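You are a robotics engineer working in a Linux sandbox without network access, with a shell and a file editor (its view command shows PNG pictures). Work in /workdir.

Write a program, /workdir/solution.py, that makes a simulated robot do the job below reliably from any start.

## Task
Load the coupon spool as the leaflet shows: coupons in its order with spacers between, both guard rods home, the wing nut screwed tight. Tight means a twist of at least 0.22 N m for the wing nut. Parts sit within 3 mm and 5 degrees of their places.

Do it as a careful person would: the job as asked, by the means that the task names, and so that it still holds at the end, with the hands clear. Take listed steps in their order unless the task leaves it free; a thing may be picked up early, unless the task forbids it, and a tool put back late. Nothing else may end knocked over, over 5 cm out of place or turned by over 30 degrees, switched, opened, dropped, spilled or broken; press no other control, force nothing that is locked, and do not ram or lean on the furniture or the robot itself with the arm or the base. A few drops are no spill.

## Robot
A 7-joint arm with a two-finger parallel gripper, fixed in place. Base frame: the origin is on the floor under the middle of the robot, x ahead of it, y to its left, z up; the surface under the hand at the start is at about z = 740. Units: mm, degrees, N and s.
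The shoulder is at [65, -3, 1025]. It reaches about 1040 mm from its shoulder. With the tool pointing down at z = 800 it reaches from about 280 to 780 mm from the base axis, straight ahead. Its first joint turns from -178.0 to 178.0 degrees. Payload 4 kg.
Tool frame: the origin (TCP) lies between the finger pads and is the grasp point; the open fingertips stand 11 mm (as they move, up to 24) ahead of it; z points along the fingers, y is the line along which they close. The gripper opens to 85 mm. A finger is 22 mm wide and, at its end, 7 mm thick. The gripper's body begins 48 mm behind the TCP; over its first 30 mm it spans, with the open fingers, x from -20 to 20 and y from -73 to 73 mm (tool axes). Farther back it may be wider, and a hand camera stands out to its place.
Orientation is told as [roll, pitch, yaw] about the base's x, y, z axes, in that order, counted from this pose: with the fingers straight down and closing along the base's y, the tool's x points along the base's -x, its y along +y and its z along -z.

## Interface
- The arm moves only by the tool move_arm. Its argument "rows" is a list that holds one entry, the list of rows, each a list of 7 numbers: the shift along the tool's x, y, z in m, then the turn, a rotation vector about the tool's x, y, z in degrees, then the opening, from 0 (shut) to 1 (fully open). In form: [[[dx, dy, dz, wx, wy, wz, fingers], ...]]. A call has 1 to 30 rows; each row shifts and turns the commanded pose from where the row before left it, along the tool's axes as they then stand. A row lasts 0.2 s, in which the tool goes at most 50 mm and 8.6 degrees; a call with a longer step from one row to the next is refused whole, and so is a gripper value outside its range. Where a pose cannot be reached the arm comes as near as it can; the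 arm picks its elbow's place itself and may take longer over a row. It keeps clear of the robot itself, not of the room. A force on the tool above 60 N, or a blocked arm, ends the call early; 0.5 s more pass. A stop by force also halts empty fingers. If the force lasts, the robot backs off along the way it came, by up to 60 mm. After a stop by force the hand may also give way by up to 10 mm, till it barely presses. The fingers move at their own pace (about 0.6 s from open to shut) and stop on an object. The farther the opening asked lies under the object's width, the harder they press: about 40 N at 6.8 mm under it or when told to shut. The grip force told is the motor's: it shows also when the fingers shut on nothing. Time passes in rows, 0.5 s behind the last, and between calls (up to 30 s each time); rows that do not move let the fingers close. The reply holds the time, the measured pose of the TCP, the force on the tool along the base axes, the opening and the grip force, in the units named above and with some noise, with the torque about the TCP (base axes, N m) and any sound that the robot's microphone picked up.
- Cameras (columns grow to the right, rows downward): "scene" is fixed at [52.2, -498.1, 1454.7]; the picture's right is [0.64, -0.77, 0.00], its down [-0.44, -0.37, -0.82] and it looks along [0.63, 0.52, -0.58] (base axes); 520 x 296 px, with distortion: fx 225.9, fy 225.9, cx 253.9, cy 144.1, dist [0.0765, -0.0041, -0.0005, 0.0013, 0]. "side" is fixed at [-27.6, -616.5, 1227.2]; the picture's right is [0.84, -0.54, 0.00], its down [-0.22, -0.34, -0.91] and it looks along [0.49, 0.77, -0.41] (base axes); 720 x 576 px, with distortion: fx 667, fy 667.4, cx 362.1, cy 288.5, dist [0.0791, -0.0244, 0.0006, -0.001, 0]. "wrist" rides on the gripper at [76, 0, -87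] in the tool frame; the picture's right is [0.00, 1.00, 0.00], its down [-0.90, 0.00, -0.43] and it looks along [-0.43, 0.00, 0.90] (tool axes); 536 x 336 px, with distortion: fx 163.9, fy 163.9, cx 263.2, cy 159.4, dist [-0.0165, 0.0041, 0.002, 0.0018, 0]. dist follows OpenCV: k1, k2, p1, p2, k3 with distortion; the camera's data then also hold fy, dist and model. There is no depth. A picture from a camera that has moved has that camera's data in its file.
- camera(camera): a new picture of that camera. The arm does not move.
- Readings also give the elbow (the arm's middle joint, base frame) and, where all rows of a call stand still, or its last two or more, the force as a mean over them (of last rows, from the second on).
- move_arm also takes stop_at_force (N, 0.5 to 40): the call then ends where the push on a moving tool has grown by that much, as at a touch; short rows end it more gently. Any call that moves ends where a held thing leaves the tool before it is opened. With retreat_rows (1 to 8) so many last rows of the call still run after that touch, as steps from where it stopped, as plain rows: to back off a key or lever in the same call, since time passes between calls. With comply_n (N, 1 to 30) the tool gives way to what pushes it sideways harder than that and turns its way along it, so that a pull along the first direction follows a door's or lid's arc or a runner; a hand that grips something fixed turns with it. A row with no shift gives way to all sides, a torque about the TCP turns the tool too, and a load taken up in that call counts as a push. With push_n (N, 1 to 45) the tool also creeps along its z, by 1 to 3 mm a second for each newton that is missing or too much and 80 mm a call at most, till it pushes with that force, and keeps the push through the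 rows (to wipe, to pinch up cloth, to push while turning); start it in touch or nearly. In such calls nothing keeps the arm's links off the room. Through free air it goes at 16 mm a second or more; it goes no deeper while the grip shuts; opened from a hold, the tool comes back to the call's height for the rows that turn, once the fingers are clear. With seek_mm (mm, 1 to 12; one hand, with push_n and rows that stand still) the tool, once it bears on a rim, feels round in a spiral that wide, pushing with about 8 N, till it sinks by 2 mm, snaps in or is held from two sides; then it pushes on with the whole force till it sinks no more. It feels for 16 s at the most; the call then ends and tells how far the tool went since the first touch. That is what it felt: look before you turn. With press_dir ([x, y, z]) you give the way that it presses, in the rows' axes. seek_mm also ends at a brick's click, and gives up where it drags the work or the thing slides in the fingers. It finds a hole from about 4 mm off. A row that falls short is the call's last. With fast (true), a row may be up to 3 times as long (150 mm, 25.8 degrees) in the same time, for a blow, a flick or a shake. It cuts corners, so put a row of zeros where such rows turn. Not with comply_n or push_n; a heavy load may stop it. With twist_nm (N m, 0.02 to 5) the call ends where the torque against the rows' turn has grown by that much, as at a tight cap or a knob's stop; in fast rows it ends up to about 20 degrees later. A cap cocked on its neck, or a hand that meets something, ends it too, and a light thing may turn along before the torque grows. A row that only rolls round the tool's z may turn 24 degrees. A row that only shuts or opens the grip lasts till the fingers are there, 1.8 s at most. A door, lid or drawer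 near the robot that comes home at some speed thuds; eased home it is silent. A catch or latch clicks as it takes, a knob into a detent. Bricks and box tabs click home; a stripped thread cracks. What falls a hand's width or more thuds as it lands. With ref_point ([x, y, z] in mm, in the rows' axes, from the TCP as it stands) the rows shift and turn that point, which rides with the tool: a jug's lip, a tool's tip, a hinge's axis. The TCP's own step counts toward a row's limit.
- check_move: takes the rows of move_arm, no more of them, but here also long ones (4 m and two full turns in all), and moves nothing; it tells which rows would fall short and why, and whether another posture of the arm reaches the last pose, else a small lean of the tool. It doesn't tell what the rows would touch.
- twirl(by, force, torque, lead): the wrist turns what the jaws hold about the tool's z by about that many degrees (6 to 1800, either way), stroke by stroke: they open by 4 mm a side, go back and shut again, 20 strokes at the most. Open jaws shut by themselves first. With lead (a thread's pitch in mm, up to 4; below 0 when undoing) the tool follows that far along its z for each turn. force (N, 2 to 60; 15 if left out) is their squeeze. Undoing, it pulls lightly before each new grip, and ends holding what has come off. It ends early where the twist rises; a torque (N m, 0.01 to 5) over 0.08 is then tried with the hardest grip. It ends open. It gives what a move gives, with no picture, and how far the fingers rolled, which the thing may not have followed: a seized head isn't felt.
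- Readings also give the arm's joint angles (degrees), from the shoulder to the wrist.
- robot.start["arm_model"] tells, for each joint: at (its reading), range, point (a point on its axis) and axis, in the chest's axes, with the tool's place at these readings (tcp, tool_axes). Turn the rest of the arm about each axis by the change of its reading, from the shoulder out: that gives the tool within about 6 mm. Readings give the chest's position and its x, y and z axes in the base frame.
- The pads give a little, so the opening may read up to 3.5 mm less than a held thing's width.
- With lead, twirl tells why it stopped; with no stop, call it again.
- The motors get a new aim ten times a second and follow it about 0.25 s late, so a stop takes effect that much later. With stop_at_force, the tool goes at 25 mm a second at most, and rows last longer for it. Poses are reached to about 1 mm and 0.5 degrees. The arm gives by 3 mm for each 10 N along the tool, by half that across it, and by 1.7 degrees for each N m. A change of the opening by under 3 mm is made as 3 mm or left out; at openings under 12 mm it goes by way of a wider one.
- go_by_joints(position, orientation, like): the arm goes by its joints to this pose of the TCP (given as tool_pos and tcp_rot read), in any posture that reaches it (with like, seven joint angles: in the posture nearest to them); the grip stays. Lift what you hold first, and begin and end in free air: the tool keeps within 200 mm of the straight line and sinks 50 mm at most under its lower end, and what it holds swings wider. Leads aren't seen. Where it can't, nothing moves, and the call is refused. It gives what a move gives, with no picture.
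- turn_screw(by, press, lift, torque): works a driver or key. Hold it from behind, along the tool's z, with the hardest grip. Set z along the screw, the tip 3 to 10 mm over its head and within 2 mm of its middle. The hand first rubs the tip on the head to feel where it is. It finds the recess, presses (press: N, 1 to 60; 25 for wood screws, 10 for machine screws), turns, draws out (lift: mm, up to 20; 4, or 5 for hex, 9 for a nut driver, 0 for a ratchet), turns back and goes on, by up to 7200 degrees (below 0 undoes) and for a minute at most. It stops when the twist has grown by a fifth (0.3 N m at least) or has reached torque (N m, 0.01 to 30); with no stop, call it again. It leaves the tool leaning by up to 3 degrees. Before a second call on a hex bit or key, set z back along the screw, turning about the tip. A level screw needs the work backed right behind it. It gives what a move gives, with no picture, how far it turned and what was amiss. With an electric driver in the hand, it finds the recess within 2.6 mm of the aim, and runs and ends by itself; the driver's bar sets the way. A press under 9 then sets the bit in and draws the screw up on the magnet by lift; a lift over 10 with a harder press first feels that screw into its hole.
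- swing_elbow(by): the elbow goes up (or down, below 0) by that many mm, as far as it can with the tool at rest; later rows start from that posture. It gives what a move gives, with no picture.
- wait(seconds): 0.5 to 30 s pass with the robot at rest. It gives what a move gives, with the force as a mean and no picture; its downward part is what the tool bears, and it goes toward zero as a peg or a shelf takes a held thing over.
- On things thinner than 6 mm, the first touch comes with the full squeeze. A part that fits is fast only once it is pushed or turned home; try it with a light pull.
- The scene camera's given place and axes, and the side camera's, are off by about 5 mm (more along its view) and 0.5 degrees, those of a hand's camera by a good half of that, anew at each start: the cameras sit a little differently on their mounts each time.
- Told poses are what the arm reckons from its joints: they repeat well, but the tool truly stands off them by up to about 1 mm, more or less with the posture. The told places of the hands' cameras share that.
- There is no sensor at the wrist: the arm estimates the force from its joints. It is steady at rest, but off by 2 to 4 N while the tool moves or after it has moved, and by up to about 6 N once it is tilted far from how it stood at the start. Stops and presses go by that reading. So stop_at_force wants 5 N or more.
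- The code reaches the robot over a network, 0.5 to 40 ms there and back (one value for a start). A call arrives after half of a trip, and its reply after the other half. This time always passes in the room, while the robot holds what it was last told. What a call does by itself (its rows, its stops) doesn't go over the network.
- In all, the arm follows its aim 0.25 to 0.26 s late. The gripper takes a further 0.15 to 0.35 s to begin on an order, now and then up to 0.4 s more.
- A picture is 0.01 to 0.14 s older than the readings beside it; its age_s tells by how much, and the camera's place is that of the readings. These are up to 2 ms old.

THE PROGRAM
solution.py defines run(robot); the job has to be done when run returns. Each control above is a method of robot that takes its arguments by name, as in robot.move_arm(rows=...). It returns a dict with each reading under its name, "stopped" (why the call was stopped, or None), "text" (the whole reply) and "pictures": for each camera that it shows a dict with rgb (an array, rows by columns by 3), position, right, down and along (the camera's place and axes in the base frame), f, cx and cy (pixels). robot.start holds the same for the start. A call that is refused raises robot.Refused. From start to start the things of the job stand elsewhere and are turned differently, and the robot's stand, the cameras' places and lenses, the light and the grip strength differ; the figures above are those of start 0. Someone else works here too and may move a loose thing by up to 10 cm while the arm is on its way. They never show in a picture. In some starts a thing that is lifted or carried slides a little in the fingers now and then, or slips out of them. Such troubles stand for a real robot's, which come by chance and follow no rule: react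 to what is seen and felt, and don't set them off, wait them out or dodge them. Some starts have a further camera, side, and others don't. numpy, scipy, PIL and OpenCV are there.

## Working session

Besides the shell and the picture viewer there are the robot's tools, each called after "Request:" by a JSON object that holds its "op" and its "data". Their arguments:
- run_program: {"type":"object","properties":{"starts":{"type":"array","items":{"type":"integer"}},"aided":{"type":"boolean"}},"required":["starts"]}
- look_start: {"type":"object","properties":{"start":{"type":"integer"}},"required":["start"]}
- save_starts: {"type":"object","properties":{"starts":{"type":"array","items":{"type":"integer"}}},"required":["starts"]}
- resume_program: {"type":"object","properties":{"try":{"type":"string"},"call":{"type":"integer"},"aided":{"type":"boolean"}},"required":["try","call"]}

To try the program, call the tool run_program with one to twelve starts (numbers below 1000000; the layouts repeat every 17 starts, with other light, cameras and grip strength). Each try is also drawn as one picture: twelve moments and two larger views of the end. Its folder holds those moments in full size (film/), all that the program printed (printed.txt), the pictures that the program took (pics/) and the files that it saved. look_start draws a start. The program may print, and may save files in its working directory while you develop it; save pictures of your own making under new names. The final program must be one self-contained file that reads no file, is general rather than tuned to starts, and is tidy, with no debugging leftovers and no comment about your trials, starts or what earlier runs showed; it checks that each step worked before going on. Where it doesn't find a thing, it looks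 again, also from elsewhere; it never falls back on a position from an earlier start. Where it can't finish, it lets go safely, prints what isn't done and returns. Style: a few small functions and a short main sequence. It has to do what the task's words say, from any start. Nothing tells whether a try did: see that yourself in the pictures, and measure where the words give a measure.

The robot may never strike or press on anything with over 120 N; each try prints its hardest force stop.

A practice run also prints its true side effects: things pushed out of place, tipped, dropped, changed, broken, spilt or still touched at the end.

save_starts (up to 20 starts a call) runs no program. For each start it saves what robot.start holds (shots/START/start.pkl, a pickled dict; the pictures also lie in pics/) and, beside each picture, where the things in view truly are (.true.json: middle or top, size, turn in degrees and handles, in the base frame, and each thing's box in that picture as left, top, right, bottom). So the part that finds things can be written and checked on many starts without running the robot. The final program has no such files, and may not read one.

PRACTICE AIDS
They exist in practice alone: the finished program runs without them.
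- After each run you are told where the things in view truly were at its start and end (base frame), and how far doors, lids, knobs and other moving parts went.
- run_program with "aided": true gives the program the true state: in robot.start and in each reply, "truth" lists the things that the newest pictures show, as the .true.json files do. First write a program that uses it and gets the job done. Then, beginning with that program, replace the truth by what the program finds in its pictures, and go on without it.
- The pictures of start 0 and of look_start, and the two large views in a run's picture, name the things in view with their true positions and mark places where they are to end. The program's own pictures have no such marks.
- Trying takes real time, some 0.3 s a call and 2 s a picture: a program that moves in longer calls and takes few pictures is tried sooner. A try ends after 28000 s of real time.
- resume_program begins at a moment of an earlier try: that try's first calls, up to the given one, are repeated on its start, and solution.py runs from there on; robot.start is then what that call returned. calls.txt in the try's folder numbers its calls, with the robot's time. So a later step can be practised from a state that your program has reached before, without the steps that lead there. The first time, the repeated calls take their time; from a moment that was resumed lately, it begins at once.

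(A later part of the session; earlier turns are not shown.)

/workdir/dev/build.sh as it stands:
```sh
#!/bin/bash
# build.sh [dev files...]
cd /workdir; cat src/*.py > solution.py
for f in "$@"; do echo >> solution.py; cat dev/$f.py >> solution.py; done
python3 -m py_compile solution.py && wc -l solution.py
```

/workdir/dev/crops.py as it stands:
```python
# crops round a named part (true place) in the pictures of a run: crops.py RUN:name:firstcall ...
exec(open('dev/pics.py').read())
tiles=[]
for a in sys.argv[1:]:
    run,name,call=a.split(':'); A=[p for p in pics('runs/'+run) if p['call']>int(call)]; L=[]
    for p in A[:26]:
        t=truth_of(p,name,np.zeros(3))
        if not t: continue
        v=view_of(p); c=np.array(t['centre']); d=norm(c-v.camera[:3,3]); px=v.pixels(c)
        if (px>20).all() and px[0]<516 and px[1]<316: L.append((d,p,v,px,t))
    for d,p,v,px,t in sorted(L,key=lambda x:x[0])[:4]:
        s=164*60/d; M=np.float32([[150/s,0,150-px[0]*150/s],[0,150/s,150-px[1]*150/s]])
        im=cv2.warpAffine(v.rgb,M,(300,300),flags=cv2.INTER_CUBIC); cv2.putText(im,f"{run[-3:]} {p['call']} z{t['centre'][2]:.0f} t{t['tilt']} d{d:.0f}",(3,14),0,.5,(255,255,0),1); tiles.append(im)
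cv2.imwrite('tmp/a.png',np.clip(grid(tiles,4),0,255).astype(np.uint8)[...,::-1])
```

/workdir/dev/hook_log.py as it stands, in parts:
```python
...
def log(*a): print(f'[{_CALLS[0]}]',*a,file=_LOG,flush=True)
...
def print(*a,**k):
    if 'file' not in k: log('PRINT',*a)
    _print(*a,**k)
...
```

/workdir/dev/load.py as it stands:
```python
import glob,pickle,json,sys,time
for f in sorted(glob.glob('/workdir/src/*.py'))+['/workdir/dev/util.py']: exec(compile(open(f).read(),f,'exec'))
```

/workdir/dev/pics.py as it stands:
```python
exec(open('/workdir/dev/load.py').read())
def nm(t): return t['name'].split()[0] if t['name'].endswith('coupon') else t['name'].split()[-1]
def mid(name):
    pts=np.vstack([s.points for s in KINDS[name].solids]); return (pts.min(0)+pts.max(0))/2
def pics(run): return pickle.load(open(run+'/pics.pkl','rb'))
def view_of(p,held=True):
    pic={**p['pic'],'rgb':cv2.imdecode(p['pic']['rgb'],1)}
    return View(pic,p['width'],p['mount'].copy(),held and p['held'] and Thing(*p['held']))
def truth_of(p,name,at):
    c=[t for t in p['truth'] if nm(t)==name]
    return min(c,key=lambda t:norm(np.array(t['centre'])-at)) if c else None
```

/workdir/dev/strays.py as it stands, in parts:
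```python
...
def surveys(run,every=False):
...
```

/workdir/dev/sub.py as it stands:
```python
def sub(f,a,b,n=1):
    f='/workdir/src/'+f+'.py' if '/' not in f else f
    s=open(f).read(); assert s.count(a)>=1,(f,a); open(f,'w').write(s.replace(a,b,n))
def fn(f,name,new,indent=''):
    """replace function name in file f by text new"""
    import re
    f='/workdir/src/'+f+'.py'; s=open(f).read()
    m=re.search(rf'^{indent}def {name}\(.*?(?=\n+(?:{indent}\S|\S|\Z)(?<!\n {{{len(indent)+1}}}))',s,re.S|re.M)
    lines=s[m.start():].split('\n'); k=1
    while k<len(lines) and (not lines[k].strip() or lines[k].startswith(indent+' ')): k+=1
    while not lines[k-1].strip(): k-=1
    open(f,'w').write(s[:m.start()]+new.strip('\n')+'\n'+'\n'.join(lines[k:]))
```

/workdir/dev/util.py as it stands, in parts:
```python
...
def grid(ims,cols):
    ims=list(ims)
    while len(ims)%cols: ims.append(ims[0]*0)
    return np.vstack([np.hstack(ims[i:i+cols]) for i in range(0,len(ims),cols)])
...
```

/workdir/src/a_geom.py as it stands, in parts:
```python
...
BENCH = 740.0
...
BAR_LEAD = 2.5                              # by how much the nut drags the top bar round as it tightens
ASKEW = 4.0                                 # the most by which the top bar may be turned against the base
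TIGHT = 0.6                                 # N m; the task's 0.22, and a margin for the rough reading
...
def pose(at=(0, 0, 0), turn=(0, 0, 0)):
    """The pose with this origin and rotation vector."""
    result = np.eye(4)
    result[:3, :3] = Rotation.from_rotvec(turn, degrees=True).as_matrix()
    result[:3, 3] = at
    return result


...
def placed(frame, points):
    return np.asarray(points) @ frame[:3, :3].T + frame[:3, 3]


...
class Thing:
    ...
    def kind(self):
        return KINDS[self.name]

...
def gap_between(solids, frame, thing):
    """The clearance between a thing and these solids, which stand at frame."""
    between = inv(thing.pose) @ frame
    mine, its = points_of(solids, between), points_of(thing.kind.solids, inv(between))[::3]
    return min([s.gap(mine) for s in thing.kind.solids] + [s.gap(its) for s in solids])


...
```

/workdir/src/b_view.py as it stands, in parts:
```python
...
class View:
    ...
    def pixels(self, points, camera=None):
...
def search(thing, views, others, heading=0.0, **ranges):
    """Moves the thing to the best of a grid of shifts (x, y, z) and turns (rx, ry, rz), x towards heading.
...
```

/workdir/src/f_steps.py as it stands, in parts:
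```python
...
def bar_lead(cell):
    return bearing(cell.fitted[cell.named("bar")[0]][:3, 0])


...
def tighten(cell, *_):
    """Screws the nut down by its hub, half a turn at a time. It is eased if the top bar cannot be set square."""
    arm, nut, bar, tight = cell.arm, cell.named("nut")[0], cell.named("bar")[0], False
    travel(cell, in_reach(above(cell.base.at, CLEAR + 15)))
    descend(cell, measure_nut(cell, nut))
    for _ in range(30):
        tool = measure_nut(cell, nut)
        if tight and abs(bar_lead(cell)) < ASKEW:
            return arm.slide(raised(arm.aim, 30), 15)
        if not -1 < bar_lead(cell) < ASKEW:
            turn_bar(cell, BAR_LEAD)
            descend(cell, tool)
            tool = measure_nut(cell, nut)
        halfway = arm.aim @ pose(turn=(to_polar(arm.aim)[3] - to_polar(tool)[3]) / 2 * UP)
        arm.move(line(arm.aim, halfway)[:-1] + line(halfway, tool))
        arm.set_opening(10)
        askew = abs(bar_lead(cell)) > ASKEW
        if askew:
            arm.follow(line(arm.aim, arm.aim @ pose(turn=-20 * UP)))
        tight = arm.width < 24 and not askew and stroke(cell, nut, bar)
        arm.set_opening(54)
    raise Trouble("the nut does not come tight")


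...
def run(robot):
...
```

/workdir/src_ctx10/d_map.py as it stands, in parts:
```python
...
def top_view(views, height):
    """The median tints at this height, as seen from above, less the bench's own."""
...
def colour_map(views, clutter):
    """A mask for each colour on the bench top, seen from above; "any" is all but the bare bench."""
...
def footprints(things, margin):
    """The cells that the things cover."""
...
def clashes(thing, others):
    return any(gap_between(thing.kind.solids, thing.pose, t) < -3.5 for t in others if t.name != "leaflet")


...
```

```bash
cd /workdir && cat > tmp/dbg2.py <<'E'
exec(open('dev/strays.py').read())
def one(run):
    out=[]
    for c,V,known,truth,clutter in surveys(run,True):
        t=truth.get('aluminium')
        if not t or abs(t['centre'][2]-764)>1: continue
        masks=colour_map(V[:9],clutter if c else None); tints=top_view(V[:9],BENCH+15)
        fp=footprints([Thing('aluminium',pose(t['centre']))],0); 
        out.append(f"{run[5:]} {c} "+str({k:float(round(m[fp].mean(),2)) for k,m in masks.items() if m[fp].mean()>.05 and k not in('any','bulky')})+str(np.median(tints[fp],0).round(2)))
    return out
with Pool(2) as p:
    for r in p.imap(one,sys.argv[1:]): print('\n'.join(r),flush=True)
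E
python3 tmp/dbg2.py runs/048_start18* runs/050_start18* runs/046_start16*; python3 dev/crops.py 048_start187:aluminium:168
```

```text
048_start180 0 {'grey': 0.14, 'white': 0.82}[ 0.19  0.15 -0.06]
048_start180 41 {'grey': 0.12, 'white': 0.81, 'black': 0.06}[ 0.21  0.16 -0.06]
048_start181 0 {'grey': 0.14, 'white': 0.8, 'black': 0.06}[ 0.2   0.17 -0.05]
048_start182 0 {'grey': 0.11, 'white': 0.74, 'black': 0.15}[ 0.15  0.14 -0.05]
048_start182 40 {'grey': 0.09, 'white': 0.76, 'black': 0.15}[ 0.15  0.15 -0.03]
048_start182 126 {'grey': 0.09, 'white': 0.75, 'black': 0.16}[ 0.14  0.15 -0.03]
048_start182 169 {'grey': 0.1, 'white': 0.74, 'black': 0.16}[ 0.15  0.13 -0.06]
048_start182 213 {'grey': 0.09, 'white': 0.76, 'black': 0.15}[ 0.14  0.15 -0.04]
048_start182 298 {'grey': 0.1, 'white': 0.74, 'black': 0.15}[ 0.14  0.15 -0.03]
048_start183 0 {'grey': 0.09, 'white': 0.91}[ 0.19  0.16 -0.06]
048_start183 43 {'white': 0.97}[ 0.2   0.16 -0.06]
048_start184 0 {'grey': 0.1, 'white': 0.72, 'black': 0.18}[ 0.13  0.17 -0.04]
048_start185 0 {'grey': 0.12, 'white': 0.72, 'black': 0.16}[ 0.12  0.17 -0.04]
048_start185 40 {'grey': 0.09, 'white': 0.72, 'black': 0.18}[ 0.14  0.16 -0.04]
048_start185 82 {'grey': 0.12, 'white': 0.71, 'black': 0.17}[ 0.14  0.16 -0.04]
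048_start186 0 {'grey': 0.09, 'white': 0.74, 'black': 0.17}[ 0.11  0.15 -0.04]
048_start187 0 {'grey': 0.16, 'white': 0.76, 'black': 0.08}[ 0.15  0.16 -0.06]
048_start187 39 {'grey': 0.12, 'white': 0.81, 'black': 0.08}[ 0.17  0.16 -0.06]
048_start187 168 {'grey': 0.15, 'yellow': 0.81}[0.01 0.23 0.48]
048_start187 281 {'grey': 0.13, 'white': 0.81, 'black': 0.07}[ 0.16  0.16 -0.06]
048_start188 0 {'grey': 0.14, 'white': 0.69, 'black': 0.16}[ 0.1   0.16 -0.03]
048_start188 52 {'grey': 0.1, 'white': 0.74, 'black': 0.17}[ 0.12  0.15 -0.03]
048_start189 0 {'grey': 0.14, 'white': 0.75, 'black': 0.11}[ 0.13  0.16 -0.04]
048_start189 40 {'grey': 0.1, 'white': 0.81, 'black': 0.08}[ 0.14  0.16 -0.04]
050_start180 0 {'grey': 0.16, 'white': 0.82}[ 0.19  0.15 -0.06]
050_start181 0 {'grey': 0.14, 'white': 0.81, 'black': 0.06}[ 0.2   0.17 -0.05]
050_start181 154 {'grey': 0.13, 'white': 0.76, 'black': 0.11}[ 0.18  0.17 -0.05]
050_start182 0 {'grey': 0.1, 'white': 0.74, 'black': 0.16}[ 0.15  0.14 -0.05]
050_start182 40 {'grey': 0.1, 'white': 0.75, 'black': 0.14}[ 0.15  0.15 -0.03]
050_start183 0 {'grey': 0.11, 'white': 0.89}[ 0.15  0.16 -0.06]
050_start184 0 {'grey': 0.1, 'white': 0.72, 'black': 0.17}[ 0.13  0.17 -0.04]
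050_start185 0 {'grey': 0.12, 'white': 0.72, 'black': 0.16}[ 0.12  0.17 -0.04]
050_start185 52 {'grey': 0.11, 'white': 0.74, 'black': 0.15}[ 0.15  0.16 -0.05]
050_start185 159 {'grey': 0.23, 'white': 0.59, 'black': 0.13}[ 0.05  0.17 -0.01]
050_start186 0 {'grey': 0.1, 'white': 0.74, 'black': 0.16}[ 0.11  0.15 -0.04]
050_start186 40 {'grey': 0.12, 'white': 0.71, 'black': 0.17}[ 0.12  0.15 -0.05]
050_start187 0 {'grey': 0.14, 'white': 0.77, 'black': 0.09}[ 0.14  0.16 -0.06]
050_start188 0 {'grey': 0.14, 'white': 0.71, 'black': 0.15}[ 0.1   0.16 -0.03]
050_start188 40 {'grey': 0.11, 'white': 0.73, 'black': 0.16}[ 0.11  0.15 -0.03]
050_start188 187 {'grey': 0.13, 'white': 0.71, 'black': 0.16}[ 0.09  0.15 -0.03]
050_start189 0 {'grey': 0.12, 'white': 0.76, 'black': 0.12}[ 0.13  0.16 -0.04]
046_start161 0 {'grey': 0.08, 'white': 0.79, 'black': 0.13}[ 0.17  0.17 -0.04]
046_start161 91 {'grey': 0.08, 'white': 0.75, 'black': 0.18}[ 0.16  0.17 -0.04]
046_start162 0 {'grey': 0.11, 'white': 0.78, 'black': 0.12}[ 0.13  0.14 -0.06]
046_start163 0 {'grey': 0.13, 'white': 0.87}[ 0.2   0.16 -0.06]
046_start164 0 {'grey': 0.11, 'white': 0.85}[ 0.19  0.13 -0.06]
046_start167 0 {'grey': 0.11, 'white': 0.77, 'black': 0.12}[ 0.14  0.16 -0.04]
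046_start168 0 {'grey': 0.13, 'white': 0.71, 'black': 0.16}[ 0.12  0.16 -0.03]
```

View /workdir/tmp/a.png

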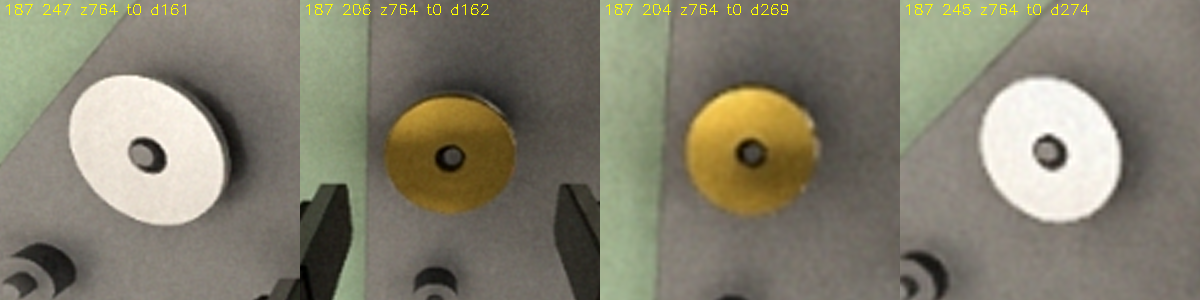

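```bash
cd /workdir && python3 - <<'E'
import sys; sys.path.insert(0,'dev')
from sub import *
fn('d_map','clashes','''def clashes(thing, others):
    return any(gap_between(thing.kind.solids, thing.pose, t) < -3.5 or norm(t.middle - thing.middle) < 4
               for t in others if t.name != "leaflet")
''')
E
dev/build.sh hook_log; ls shots | tr '\n' ' '; cat dev/pics.py; ls tmp | grep -i leaf
```

```text
1620 solution.py
0 1 10 11 12 13 14 15 16 2 3 4 5 6 7 8 9 exec(open('/workdir/dev/load.py').read())
def nm(t): return t['name'].split()[0] if t['name'].endswith('coupon') else t['name'].split()[-1]
def mid(name):
    pts=np.vstack([s.points for s in KINDS[name].solids]); return (pts.min(0)+pts.max(0))/2
def pics(run): return pickle.load(open(run+'/pics.pkl','rb'))
def view_of(p,held=True):
    pic={**p['pic'],'rgb':cv2.imdecode(p['pic']['rgb'],1)}
    return View(pic,p['width'],p['mount'].copy(),held and p['held'] and Thing(*p['held']))
def truth_of(p,name,at):
    c=[t for t in p['truth'] if nm(t)==name]
    return min(c,key=lambda t:norm(np.array(t['centre'])-at)) if c else None
```

```bash
cd /workdir && cat > tmp/leaf.py <<'E'
exec(open('dev/pics.py').read())
import os
runs=sorted(glob.glob('runs/050_start*'))+sorted(glob.glob('runs/046_start*'))[:8]
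tiles=[]
for r in runs:
    if not os.path.exists(r+'/pics.pkl'): continue
    A=pics(r); L=[q for n,q in next(p for p in A[13:] if p['things'])['things'] if n=='leaflet'][0]
    u,v=np.meshgrid(np.linspace(-215,215,430),np.linspace(1,0,290)); P=placed(L,np.dstack([u,-8+127*v,265*v]))
    best=None
    for p in A[:200]:
        V=view_of(p); c=placed(inv(V.camera),P[::20,::20]); px=V.pixels(P[::20,::20]); ok=((px>0).all(2)&(px<[536,336]).all(2)&(c[...,2]>20)).mean()
        s=ok**3*cv2.contourArea(cv2.convexHull(px.reshape(-1,2).clip(0,[536,336]).astype(np.float32)))
        if not best or s>best[0]: best=s,V
    im=cv2.remap(best[1].rgb,best[1].pixels(P).astype(np.float32),None,cv2.INTER_CUBIC); im=cv2.resize(im,(300,200),interpolation=cv2.INTER_AREA); cv2.putText(im,r[-3:],(3,14),0,.5,(255,0,0),1); tiles.append(im)
cv2.imwrite('tmp/a.png',np.clip(grid(tiles,5),0,255).astype(np.uint8)[...,::-1])
E
python3 tmp/leaf.py
```

```text
(no output)
```

View /workdir/tmp/a.png

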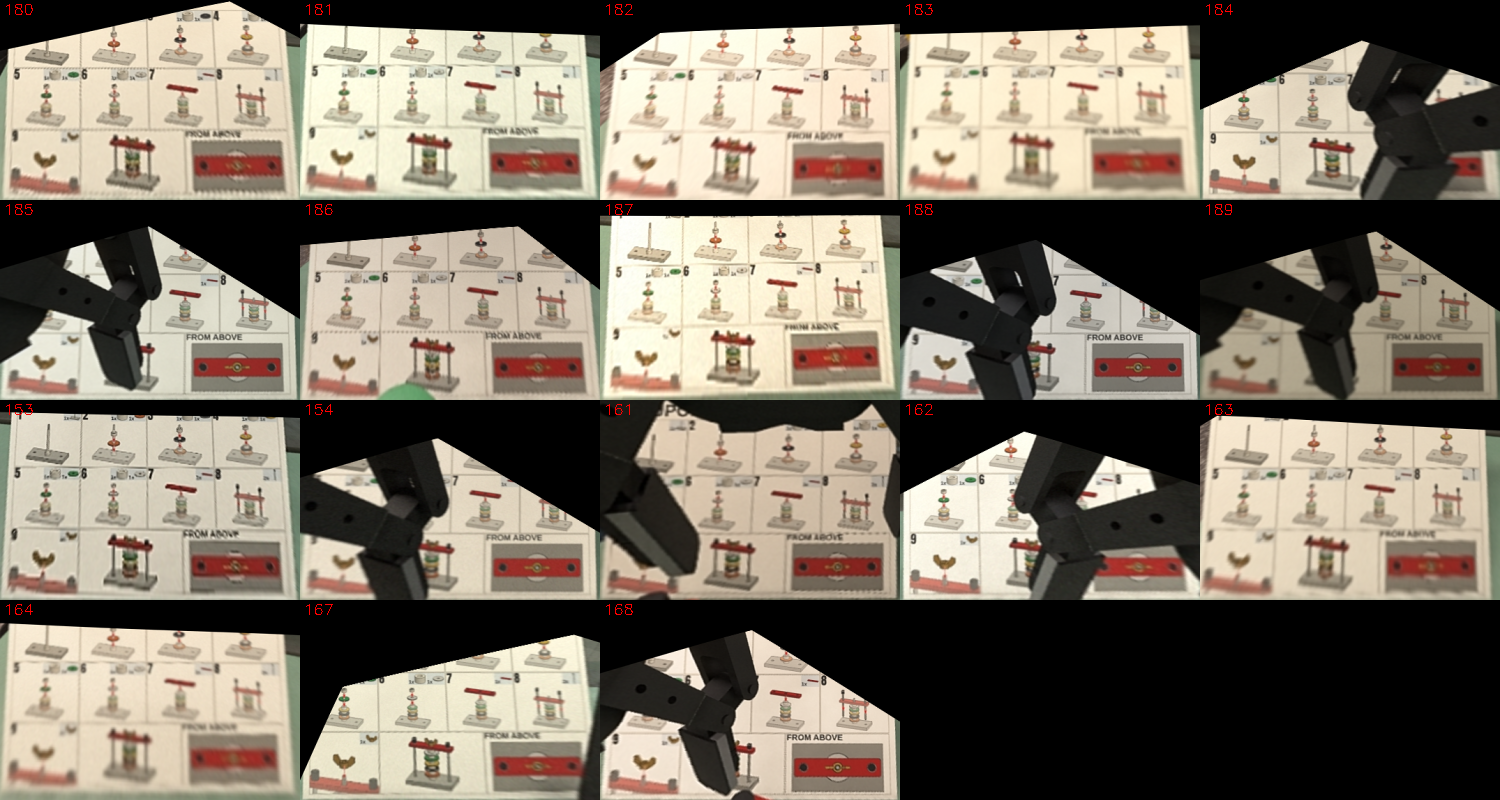

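```bash
cd /workdir && cat > dev/hook_askew.py <<'E'
# stages an overshoot of the top bar while tightening; in mode 1 the nut is also tightened on it
import random
SK={'mode':None}
_turn_bar,_stroke=turn_bar,stroke
def turn_bar(cell,lead):
    global ASKEW
    if lead and SK['mode'] is None:
        SK['mode']=random.Random(str(cell.mount)).choice([0,1]); log('PRINT STAGED askew',SK['mode']); lead=10
        if SK['mode']: ASKEW=99
    _turn_bar(cell,lead)
def stroke(cell,nut,bar):
    global ASKEW
    r=_stroke(cell,nut,bar)
    if r: ASKEW=4.0
    return r
E
dev/build.sh hook_log hook_askew
```

```text
1636 solution.py
```

Request:
{"op": "run_program", "data": {"starts": [190,191,192,193,194,195,196,197], "aided": true}}

```text
start 190: the program ran to its end; ended at 894 s after 644 calls; force stops 0; side effects: none; picture: runs/051_start190/film.png
truly, at the start (base frame, mm): spool base middle [406.0, 428.0, 817.0], turned -136.0 degrees; copper disc coupon middle [149.0, 476.0, 764.0], turned 150.0 degrees; spool spacer middle [313.0, 133.0, 747.0], turned -68.0 degrees; scaled disc coupon middle [137.0, 628.0, 764.0], turned 150.0 degrees; spool spacer middle [397.0, 264.0, 747.0], turned 147.0 degrees; brass disc coupon middle [53.0, 483.0, 764.0], turned 150.0 degrees; spool spacer middle [518.0, 192.0, 747.0], turned -50.0 degrees; coated disc coupon middle [191.0, 549.0, 764.0], turned 150.0 degrees; spool spacer middle [444.0, 241.0, 747.0], turned 119.0 degrees; aluminium disc coupon middle [95.0, 555.0, 764.0], turned 150.0 degrees; spool spacer middle [406.0, 133.0, 747.0], turned -157.0 degrees; top bar middle [277.0, 301.0, 745.0], turned 93.0 degrees; guard rod middle [597.0, 279.0, 818.0], turned 163.0 degrees; guard rod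 middle [654.0, 262.0, 818.0], turned 163.0 degrees; wing nut middle [492.0, 361.0, 752.0], turned 25.0 degrees; coupon peg board middle [132.0, 534.0, 754.0], turned -30.0 degrees
truly, at the end (base frame, mm): spool base middle [406.0, 428.0, 817.0], turned -136.0 degrees; copper disc coupon middle [407.0, 429.0, 773.0], turned 119.0 degrees; spool spacer middle [406.0, 428.0, 858.0], turned -58.0 degrees; scaled disc coupon middle [407.0, 428.0, 792.0], turned 102.0 degrees; spool spacer middle [407.0, 428.0, 783.0], turned 170.0 degrees; brass disc coupon middle [406.0, 428.0, 811.0], turned 101.0 degrees; spool spacer middle [406.0, 428.0, 820.0], turned -20.0 degrees; coated disc coupon middle [406.0, 428.0, 830.0], turned 115.0 degrees; spool spacer middle [406.0, 428.0, 801.0], turned 135.0 degrees; aluminium disc coupon middle [407.0, 428.0, 849.0], turned 99.0 degrees; spool spacer middle [407.0, 428.0, 839.0], turned -134.0 degrees; top bar middle [407.0, 429.0, 870.0], turned 43.0 degrees; guard rod middle [450.0, 471.0, 819.0], turned 176.0 degrees; guard rod middle [363.0, 388.0, 819.0], turned -178.0 degrees; wing nut middle [406.0, 428.0, 887.0], turned -80.0 degrees; leaflet middle [536.0, 638.0, 873.0], turned -39.0 degrees
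The spool is loaded and its nut is tight.

start 191: the program ran to its end; ended at 964 s after 673 calls; force stops 0; side effects: none; picture: runs/051_start191/film.png
truly, at the start (base frame, mm): spool base middle [561.0, 392.0, 817.0], turned -123.0 degrees; copper disc coupon middle [288.0, 478.0, 764.0], turned 120.0 degrees; spool spacer middle [438.0, 220.0, 747.0], turned -108.0 degrees; scaled disc coupon middle [353.0, 617.0, 764.0], turned 120.0 degrees; spool spacer middle [493.0, 144.0, 747.0], turned 111.0 degrees; brass disc coupon middle [208.0, 531.0, 764.0], turned 120.0 degrees; spool spacer middle [553.0, 111.0, 747.0], turned 102.0 degrees; coated disc coupon middle [360.0, 521.0, 764.0], turned 120.0 degrees; spool spacer middle [546.0, 166.0, 747.0], turned 141.0 degrees; aluminium disc coupon middle [281.0, 574.0, 764.0], turned 120.0 degrees; spool spacer middle [574.0, 222.0, 747.0], turned 155.0 degrees; top bar middle [410.0, 417.0, 745.0], turned 41.0 degrees; guard rod middle [695.0, 209.0, 818.0], turned 116.0 degrees; guard rod middle [721.0, 155.0, 818.0], turned 116.0 degrees; wing nut middle [668.0, 348.0, 752.0], turned 9.0 degrees; rod holder middle [706.0, 182.0, 760.0], turned -64.0 degrees
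truly, at the end (base frame, mm): spool base middle [561.0, 393.0, 817.0], turned -126.0 degrees; copper disc coupon middle [561.0, 393.0, 773.0], turned 98.0 degrees; spool spacer middle [561.0, 392.0, 801.0], turned -106.0 degrees; scaled disc coupon middle [561.0, 393.0, 792.0], turned 97.0 degrees; spool spacer middle [561.0, 392.0, 839.0], turned 130.0 degrees; brass disc coupon middle [561.0, 393.0, 811.0], turned 81.0 degrees; spool spacer middle [561.0, 393.0, 858.0], turned 124.0 degrees; coated disc coupon middle [561.0, 393.0, 830.0], turned 97.0 degrees; spool spacer middle [560.0, 393.0, 820.0], turned 126.0 degrees; aluminium disc coupon middle [561.0, 393.0, 849.0], turned 82.0 degrees; spool spacer middle [561.0, 392.0, 783.0], turned 86.0 degrees; top bar middle [561.0, 393.0, 870.0], turned 52.0 degrees; guard rod middle [525.0, 345.0, 819.0], turned 137.0 degrees; guard rod middle [597.0, 441.0, 819.0], turned 143.0 degrees; wing nut middle [561.0, 393.0, 887.0], turned -96.0 degrees; leaflet middle [693.0, 653.0, 873.0], turned -45.0 degrees
Trouble with the spacer: the spacer is not where it was
The spool is loaded and its nut is tight.

start 192: the program ran to its end; ended at 1000 s after 713 calls; force stops 0; side effects: none; picture: runs/051_start192/film.png
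truly, at the start (base frame, mm): spool base middle [502.0, 430.0, 817.0], turned -55.0 degrees; copper disc coupon middle [228.0, 476.0, 764.0], turned 141.0 degrees; spool spacer middle [451.0, 272.0, 747.0], turned 122.0 degrees; scaled disc coupon middle [241.0, 628.0, 764.0], turned 141.0 degrees; spool spacer middle [659.0, 198.0, 747.0], turned -173.0 degrees; brass disc coupon middle [135.0, 498.0, 764.0], turned 141.0 degrees; spool spacer middle [533.0, 138.0, 747.0], turned 124.0 degrees; coated disc coupon middle [281.0, 542.0, 764.0], turned 141.0 degrees; spool spacer middle [483.0, 317.0, 747.0], turned 98.0 degrees; aluminium disc coupon middle [188.0, 563.0, 764.0], turned 141.0 degrees; spool spacer middle [508.0, 241.0, 747.0], turned 147.0 degrees; top bar middle [307.0, 319.0, 745.0], turned 121.0 degrees; guard rod middle [655.0, 390.0, 818.0], turned 154.0 degrees; guard rod middle [709.0, 365.0, 818.0], turned 154.0 degrees; wing nut middle [568.0, 268.0, 752.0], turned 30.0 degrees
truly, at the end (base frame, mm): spool base middle [500.0, 433.0, 817.0], turned -73.0 degrees; copper disc coupon middle [500.0, 434.0, 773.0], turned 84.0 degrees; spool spacer middle [500.0, 434.0, 801.0], turned 120.0 degrees; scaled disc coupon middle [501.0, 433.0, 792.0], turned 90.0 degrees; spool spacer middle [500.0, 433.0, 839.0], turned -157.0 degrees; brass disc coupon middle [500.0, 434.0, 811.0], turned 91.0 degrees; spool spacer middle [500.0, 433.0, 858.0], turned 150.0 degrees; coated disc coupon middle [501.0, 434.0, 830.0], turned 91.0 degrees; spool spacer middle [500.0, 433.0, 783.0], turned 95.0 degrees; aluminium disc coupon middle [500.0, 433.0, 849.0], turned 93.0 degrees; spool spacer middle [500.0, 433.0, 820.0], turned 149.0 degrees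; top bar middle [500.0, 434.0, 870.0], turned 111.0 degrees; guard rod middle [520.0, 377.0, 820.0], turned 143.0 degrees; guard rod middle [481.0, 490.0, 820.0], turned 156.0 degrees; wing nut middle [500.0, 433.0, 887.0], turned -104.0 degrees; leaflet middle [731.0, 602.0, 873.0], turned -41.0 degrees
Trouble with the spacer: the spacer is not where it was
The spool is loaded and its nut is tight.

start 193: the program ran to its end; ended at 888 s after 637 calls; force stops 0; side effects: none; picture: runs/051_start193/film.png
truly, at the start (base frame, mm): spool base middle [452.0, 173.0, 817.0], turned -173.0 degrees; copper disc coupon middle [470.0, 339.0, 764.0], turned 91.0 degrees; spool spacer middle [301.0, -50.0, 747.0], turned 93.0 degrees; scaled disc coupon middle [594.0, 428.0, 764.0], turned 91.0 degrees; spool spacer middle [271.0, -118.0, 747.0], turned 173.0 degrees; brass disc coupon middle [426.0, 424.0, 764.0], turned 91.0 degrees; spool spacer middle [319.0, -101.0, 747.0], turned 64.0 degrees; coated disc coupon middle [554.0, 341.0, 764.0], turned 91.0 degrees; spool spacer middle [422.0, -59.0, 747.0], turned 73.0 degrees; aluminium disc coupon middle [510.0, 426.0, 764.0], turned 91.0 degrees; spool spacer middle [375.0, -87.0, 747.0], turned 147.0 degrees; top bar middle [398.0, 20.0, 745.0], turned 177.0 degrees; guard rod middle [479.0, -139.0, 818.0], turned 69.0 degrees; guard rod middle [458.0, -195.0, 818.0], turned 69.0 degrees; wing nut middle [558.0, -5.0, 752.0], turned -5.0 degrees; leaflet middle [708.0, 29.0, 873.0], turned -86.0 degrees
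truly, at the end (base frame, mm): spool base middle [451.0, 173.0, 817.0], turned -178.0 degrees; copper disc coupon middle [452.0, 173.0, 773.0], turned 63.0 degrees; spool spacer middle [451.0, 173.0, 801.0], turned 145.0 degrees; scaled disc coupon middle [452.0, 173.0, 792.0], turned 64.0 degrees; spool spacer middle [451.0, 173.0, 858.0], turned -141.0 degrees; brass disc coupon middle [451.0, 173.0, 811.0], turned 61.0 degrees; spool spacer middle [451.0, 174.0, 839.0], turned 95.0 degrees; coated disc coupon middle [451.0, 173.0, 830.0], turned 75.0 degrees; spool spacer middle [451.0, 174.0, 783.0], turned 106.0 degrees; aluminium disc coupon middle [451.0, 173.0, 849.0], turned 61.0 degrees; spool spacer middle [451.0, 173.0, 820.0], turned 166.0 degrees; top bar middle [450.0, 173.0, 870.0], turned -178.0 degrees; guard rod middle [510.0, 175.0, 819.0], turned 95.0 degrees; guard rod middle [391.0, 171.0, 819.0], turned 107.0 degrees; wing nut middle [451.0, 173.0, 887.0], turned -116.0 degrees; coupon peg board middle [511.0, 383.0, 754.0], turned -89.0 degrees
The spool is loaded and its nut is tight.

start 194: the program ran to its end; ended at 930 s after 672 calls; force stops 0; side effects: none; picture: runs/051_start194/film.png
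truly, at the start (base frame, mm): spool base middle [405.0, 550.0, 817.0], turned 60.0 degrees; copper disc coupon middle [278.0, 611.0, 764.0], turned 149.0 degrees; spool spacer middle [354.0, 325.0, 747.0], turned -152.0 degrees; scaled disc coupon middle [270.0, 763.0, 764.0], turned 149.0 degrees; spool spacer middle [529.0, 271.0, 747.0], turned 135.0 degrees; brass disc coupon middle [183.0, 620.0, 764.0], turned 149.0 degrees; spool spacer middle [407.0, 190.0, 747.0], turned 116.0 degrees; coated disc coupon middle [322.0, 682.0, 764.0], turned 149.0 degrees; spool spacer middle [334.0, 282.0, 747.0], turned 152.0 degrees; aluminium disc coupon middle [227.0, 691.0, 764.0], turned 149.0 degrees; spool spacer middle [419.0, 323.0, 747.0], turned 136.0 degrees; top bar middle [275.0, 413.0, 745.0], turned 6.0 degrees; guard rod middle [585.0, 394.0, 818.0], turned 125.0 degrees; guard rod middle [619.0, 345.0, 818.0], turned 125.0 degrees; wing nut middle [495.0, 400.0, 752.0], turned 15.0 degrees
truly, at the end (base frame, mm): spool base middle [398.0, 552.0, 817.0], turned 33.0 degrees; copper disc coupon middle [398.0, 553.0, 773.0], turned 109.0 degrees; spool spacer middle [397.0, 552.0, 801.0], turned -160.0 degrees; scaled disc coupon middle [398.0, 553.0, 792.0], turned 96.0 degrees; spool spacer middle [398.0, 553.0, 839.0], turned 148.0 degrees; brass disc coupon middle [398.0, 553.0, 811.0], turned 103.0 degrees; spool spacer middle [397.0, 552.0, 858.0], turned 116.0 degrees; coated disc coupon middle [397.0, 553.0, 830.0], turned 102.0 degrees; spool spacer middle [398.0, 553.0, 820.0], turned 138.0 degrees; aluminium disc coupon middle [398.0, 553.0, 849.0], turned 102.0 degrees; spool spacer middle [397.0, 553.0, 783.0], turned 118.0 degrees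; top bar middle [398.0, 553.0, 870.0], turned 37.0 degrees; guard rod middle [350.0, 518.0, 820.0], turned 124.0 degrees; guard rod middle [447.0, 588.0, 820.0], turned 126.0 degrees; wing nut middle [398.0, 552.0, 887.0], turned -104.0 degrees; coupon peg board middle [263.0, 669.0, 754.0], turned -31.0 degrees
The spool is loaded and its nut is tight.

start 195: the program ran to its end; ended at 1106 s after 751 calls; force stops 0; side effects: none; picture: runs/051_start195/film.png
truly, at the start (base frame, mm): spool base middle [443.0, 397.0, 817.0], turned 164.0 degrees; copper disc coupon middle [248.0, 487.0, 764.0], turned 113.0 degrees; spool spacer middle [368.0, 177.0, 747.0], turned 134.0 degrees; scaled disc coupon middle [331.0, 615.0, 764.0], turned 113.0 degrees; spool spacer middle [419.0, 217.0, 747.0], turned 109.0 degrees; brass disc coupon middle [176.0, 550.0, 764.0], turned 113.0 degrees; spool spacer middle [545.0, 81.0, 747.0], turned 162.0 degrees; coated disc coupon middle [325.0, 519.0, 764.0], turned 113.0 degrees; spool spacer middle [428.0, 159.0, 747.0], turned 108.0 degrees; aluminium disc coupon middle [254.0, 582.0, 764.0], turned 113.0 degrees; spool spacer middle [499.0, 100.0, 747.0], turned 52.0 degrees; top bar middle [294.0, 265.0, 745.0], turned -61.0 degrees; guard rod middle [661.0, 310.0, 818.0], turned 145.0 degrees; guard rod middle [710.0, 276.0, 818.0], turned 145.0 degrees; wing nut middle [564.0, 320.0, 749.0], turned -24.0 degrees; coupon peg board middle [270.0, 543.0, 754.0], turned -67.0 degrees
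truly, at the end (base frame, mm): spool base middle [375.0, 352.0, 817.0], turned 151.0 degrees; copper disc coupon middle [375.0, 353.0, 773.0], turned 78.0 degrees; spool spacer middle [374.0, 353.0, 801.0], turned -171.0 degrees; scaled disc coupon middle [375.0, 352.0, 792.0], turned 103.0 degrees; spool spacer middle [374.0, 352.0, 783.0], turned 130.0 degrees; brass disc coupon middle [375.0, 353.0, 811.0], turned 77.0 degrees; spool spacer middle [375.0, 353.0, 858.0], turned -169.0 degrees; coated disc coupon middle [374.0, 353.0, 830.0], turned 102.0 degrees; spool spacer middle [375.0, 353.0, 820.0], turned 123.0 degrees; aluminium disc coupon middle [375.0, 353.0, 849.0], turned 75.0 degrees; spool spacer middle [375.0, 353.0, 839.0], turned -176.0 degrees; top bar middle [375.0, 353.0, 870.0], turned 152.0 degrees; guard rod middle [428.0, 324.0, 819.0], turned 151.0 degrees; guard rod middle [322.0, 381.0, 819.0], turned 160.0 degrees; wing nut middle [375.0, 352.0, 887.0], turned 92.0 degrees; coupon peg board middle [270.0, 543.0, 754.0], turned -67.0 degrees
Trouble with the copper: the pictures of the base do not agree
Trouble with the spacer: the part slipped out of the fingers
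The spool is loaded and its nut is tight.

start 196: the program ran to its end; ended at 974 s after 691 calls; force stops 0; side effects: none; picture: runs/051_start196/film.png
truly, at the start (base frame, mm): spool base middle [539.0, 416.0, 817.0], turned -127.0 degrees; copper disc coupon middle [278.0, 452.0, 764.0], turned 127.0 degrees; spool spacer middle [447.0, 219.0, 747.0], turned 144.0 degrees; scaled disc coupon middle [326.0, 596.0, 764.0], turned 127.0 degrees; spool spacer middle [427.0, 165.0, 747.0], turned 148.0 degrees; brass disc coupon middle [192.0, 495.0, 764.0], turned 127.0 degrees; spool spacer middle [629.0, 67.0, 747.0], turned 147.0 degrees; coated disc coupon middle [345.0, 503.0, 764.0], turned 127.0 degrees; spool spacer middle [593.0, 212.0, 747.0], turned 80.0 degrees; aluminium disc coupon middle [259.0, 546.0, 764.0], turned 127.0 degrees; spool spacer middle [522.0, 83.0, 747.0], turned -3.0 degrees; top bar middle [350.0, 285.0, 745.0], turned 111.0 degrees; guard rod middle [699.0, 245.0, 818.0], turned 128.0 degrees; guard rod middle [735.0, 198.0, 818.0], turned 128.0 degrees; wing nut middle [658.0, 373.0, 749.0], turned 174.0 degrees; coupon peg board middle [285.0, 511.0, 754.0], turned -53.0 degrees
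truly, at the end (base frame, mm): spool base middle [539.0, 416.0, 817.0], turned -127.0 degrees; copper disc coupon middle [540.0, 416.0, 773.0], turned 98.0 degrees; spool spacer middle [539.0, 416.0, 802.0], turned 156.0 degrees; scaled disc coupon middle [540.0, 416.0, 792.0], turned 99.0 degrees; spool spacer middle [539.0, 416.0, 820.0], turned 156.0 degrees; brass disc coupon middle [540.0, 416.0, 811.0], turned 92.0 degrees; spool spacer middle [539.0, 416.0, 858.0], turned -178.0 degrees; coated disc coupon middle [539.0, 415.0, 830.0], turned 99.0 degrees; spool spacer middle [539.0, 415.0, 783.0], turned 69.0 degrees; aluminium disc coupon middle [539.0, 416.0, 849.0], turned 87.0 degrees; spool spacer middle [539.0, 416.0, 839.0], turned 18.0 degrees; top bar middle [540.0, 416.0, 870.0], turned 56.0 degrees; guard rod middle [505.0, 367.0, 820.0], turned 147.0 degrees; guard rod middle [574.0, 465.0, 820.0], turned 148.0 degrees; wing nut middle [539.0, 416.0, 887.0], turned -85.0 degrees; leaflet middle [819.0, 503.0, 873.0], turned -48.0 degrees
The spool is loaded and its nut is tight.

start 197: the program ran to its end; ended at 912 s after 652 calls; force stops 0; side effects: none; picture: runs/051_start197/film.png
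truly, at the start (base frame, mm): spool base middle [417.0, 342.0, 817.0], turned 28.0 degrees; copper disc coupon middle [195.0, 380.0, 764.0], turned 132.0 degrees; spool spacer middle [381.0, 118.0, 747.0], turned 124.0 degrees; scaled disc coupon middle [231.0, 528.0, 764.0], turned 132.0 degrees; spool spacer middle [451.0, 116.0, 747.0], turned 145.0 degrees; brass disc coupon middle [106.0, 415.0, 764.0], turned 132.0 degrees; spool spacer middle [418.0, 74.0, 747.0], turned 136.0 degrees; coated disc coupon middle [257.0, 436.0, 764.0], turned 132.0 degrees; spool spacer middle [497.0, 219.0, 747.0], turned -62.0 degrees; aluminium disc coupon middle [169.0, 472.0, 764.0], turned 132.0 degrees; spool spacer middle [516.0, 177.0, 747.0], turned -128.0 degrees; top bar middle [302.0, 205.0, 745.0], turned 81.0 degrees; guard rod middle [643.0, 221.0, 818.0], turned 98.0 degrees; guard rod middle [651.0, 161.0, 818.0], turned 98.0 degrees; wing nut middle [479.0, 274.0, 752.0], turned 37.0 degrees; rod holder middle [646.0, 192.0, 760.0], turned -82.0 degrees
truly, at the end (base frame, mm): spool base middle [417.0, 342.0, 817.0], turned 28.0 degrees; copper disc coupon middle [417.0, 343.0, 773.0], turned 109.0 degrees; spool spacer middle [417.0, 342.0, 820.0], turned 161.0 degrees; scaled disc coupon middle [417.0, 343.0, 792.0], turned 106.0 degrees; spool spacer middle [417.0, 342.0, 839.0], turned 171.0 degrees; brass disc coupon middle [417.0, 342.0, 811.0], turned 83.0 degrees; spool spacer middle [417.0, 342.0, 858.0], turned 163.0 degrees; coated disc coupon middle [417.0, 342.0, 830.0], turned 112.0 degrees; spool spacer middle [417.0, 342.0, 783.0], turned -98.0 degrees; aluminium disc coupon middle [417.0, 342.0, 849.0], turned 99.0 degrees; spool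 spacer middle [417.0, 343.0, 802.0], turned -109.0 degrees; top bar middle [417.0, 343.0, 870.0], turned 31.0 degrees; guard rod middle [469.0, 372.0, 820.0], turned 110.0 degrees; guard rod middle [366.0, 312.0, 820.0], turned 148.0 degrees; wing nut middle [417.0, 342.0, 887.0], turned 8.0 degrees; coupon peg board middle [197.0, 440.0, 754.0], turned -48.0 degrees
The spool is loaded and its nut is tight.
```

```bash
cd /workdir && cat > tmp/lead.py <<'E'
import re,sys
def wrap(a,p=180): return (a+p/2)%p-p/2
for r in sys.argv[1:]:
    L=open(r+'/log.txt').read().split('\n'); out=[]; on=False; bar=None; T=None
    for l in L:
        if 'STAGED' in l: on=True; out.append('MODE'+l[-1])
        m=re.search(r'q bar .* yaw ([-\d.]+) err',l)
        if m: bar=float(m.group(1))
        m=re.search(r'q base .* yaw ([-\d.]+) err',l)
        if m: base=float(m.group(1))
        m=re.search(r'wait T \[.*, ([-\d.]+)\] F',l)
        if m: T=m.group(1)
        if on and 'q nut' in l: out.append('%.1f(b%.0f)'%(wrap(bar-base),base))
        if on and '> turn_bar' in l: out.append('T')
        if on and '< stroke' in l: out.append('S'+l.split()[-1][0]+':'+str(T))
        if 'VERDICT' in l: out.append('\n    '+' '.join(re.findall(r'bar\S+|rod\S+',l)))
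    print(r[-3:],' '.join(out))
E
python3 tmp/lead.py runs/051_*
```

```text
190 MODE0 T 9.2(b44) 9.4(b44) T 2.5(b44) SF:0.4 0.5(b44) ST:0.65 -0.9(b44) 
    bar870y-1 rod819/1.6 rod819/1.7
191 MODE0 T 9.6(b-123) 10.0(b-123) T 2.3(b-123) SF:0.42 -0.6(b-123) ST:0.99 -1.4(b-126) 
    bar870y-2 rod819/0.9 rod819/0.9
192 MODE1 T 7.8(b-55) SF:0.28 6.6(b-55) ST:0.84 5.0(b-64) T 4.9(b-64) 4.4(b-64) T 4.7(b-64) 4.1(b-64) T 4.3(b-64) 3.8(b-64) ST:0.97 3.8(b-73) 
    bar870y4 rod820/2.8t2 rod820/1.5
193 MODE0 T 7.5(b7) 7.6(b7) T 2.2(b7) SF:0.36 0.7(b7) ST:1.0 -0.7(b2) 
    bar870y0 rod819/1.0 rod819/0.1
194 MODE1 T 8.5(b-120) SF:0.42 7.2(b-120) ST:1.03 5.4(b-125) T 4.8(b-125) 4.8(b-125) T 3.9(b-125) ST:0.86 4.5(b-135) T 3.5(b-135) ST:0.64 3.9(b-147) 
    bar870y4 rod820/2.7t2 rod820/3.6t2
195 MODE0 T 7.2(b-20) 7.3(b-20) T 3.7(b-20) SF:0.39 2.7(b-20) ST:0.69 1.2(b-29) 
    bar870y1 rod819/1.2 rod819/0.5
196 MODE1 T 8.4(b-127) SF:0.34 7.2(b-128) ST:0.65 6.2(b-127) T 5.1(b-127) 5.4(b-127) T 4.5(b-128) 4.7(b-127) T 3.7(b-127) ST:0.65 3.3(b-127) 
    bar870y3 rod820/2.4t2 rod820/1.5t2
197 MODE0 T 5.3(b28) 5.1(b28) T 4.7(b28) 4.6(b28) T 4.1(b28) 4.2(b28) T 3.8(b28) ST:0.83 3.4(b28) 
    bar870y3 rod820/2.1 rod820/2.7t2
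```

```bash
cd /workdir && python3 - <<'E'
import sys; sys.path.insert(0,'dev')
from sub import *
sub('a_geom','ASKEW = 4.0 ','ASKEW = 3.2 ')
sub('f_steps','''            turn_bar(cell, BAR_LEAD)
''','''            turn_bar(cell, BAR_LEAD if bar_lead(cell) < 0 else 0)
''')
E
sed -i 's/ASKEW=4.0/ASKEW=3.2/; s/choice(\[0,1\])/choice([0,0,1])/' dev/hook_askew.py; dev/build.sh hook_log hook_askew; grep -n "not where it was" -B12 runs/051_start191/log.txt | cut -c1-170 | tail -14; grep -n "not where it was" -B6 runs/051_start192/log.txt | cut -c1-170 | tail -8
```

```text
1636 solution.py
59-[48] > fit_part spacer False
60-[48] > pick spacer
61-[48] > plan_grip spacer
62-[48] < plan_grip (23, array([0., 0., 7.]), 30, 0, 16, 0)
63-[49]     mv 9  [575.1, 222.3, 943.7] [-0.1, 0.2, -150.0] F [-0.2, 0.0, -0.2] T 0.1 w 63.2 0.0 j [25, 38, 3, 70, -2, 71, 8] t 109.8 
64-[50]   q spacer 0.79 at [574.98 222.57 740.  ] tilt 0.0 yaw -89.7 err [0.98 0.57 0.01] true tilt 0 yaw 155.0 
65-[50]   q base 0.88 at [561.99 392.1  740.  ] tilt 0.0 yaw -122.8 err [1.   0.1  6.75] true tilt 0 yaw -123.0 
66-[50]   q holder 0.76 at [707.59 182.6  740.  ] tilt 0.0 yaw -64.2 err [ 1.59  0.6  -0.  ] true tilt 0 yaw -64.0 
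67-[51]     mv 6  [574.4, 222.7, 797.5] [-0.1, -0.1, -150.0] F [-0.5, -0.4, 0.4] T 0.09 w 39.2 0.2 j [24, 48, 2, 80, -2, 52, 8] t 112.5 
68-[52]   q spacer 0.11 at [580.75 225.33 740.  ] tilt 0.0 yaw -89.6 err [34.75 59.33  0.01] true tilt 0 yaw 141.0 
69-[52]   q spacer 0.15 at [586.26 223.52 751.5 ] tilt 90.0 yaw -150.8 err [-64.16 -21.37   4.5 ] true tilt 0 yaw 151.0 
70-[52]   q spacer 0.10 at [574.44 223.1  726.6 ] tilt 10.8 yaw -89.5 err [ 27.47  56.21 -13.51] true tilt 0 yaw 141.0 
71:[52] PRINT Trouble with the spacer: the spacer is not where it was
336-[202]     mv 13  [533.1, 139.5, 942.8] [0.0, 0.0, -165.0] F [2.0, 1.3, -2.1] T -0.09 w 63.2 0.0 j [15, 30, -2, 86, 1, 64, -2] t 327.0 
337-[203]   q spacer 0.78 at [532.38 139.22 740.  ] tilt 0.0 yaw -90.0 err [-0.62  1.22  0.01] true tilt 0 yaw 124.0 
338-[204]     mv 6  [532.4, 139.9, 796.8] [0.0, -0.1, -165.0] F [2.9, -0.1, -0.8] T -0.12 w 39.1 0.1 j [15, 42, -2, 96, 1, 43, -3] t 328.9 
339-[205]   q spacer 0.03 at [529.62 137.08 740.  ] tilt 0.0 yaw -90.0 err [-21.38  59.08   0.01] true tilt 0 yaw 123.0 
340-[205]   q spacer 0.05 at [541.05 137.99 751.5 ] tilt 90.0 yaw -165.5 err [-11.7   66.78   4.5 ] true tilt 0 yaw 123.0 
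341-[205]   q spacer 0.01 at [529.44 138.5  737.79] tilt 10.6 yaw -90.1 err [-20.32  60.82  -2.32] true tilt 0 yaw 123.0 
342:[205] PRINT Trouble with the spacer: the spacer is not where it was
```

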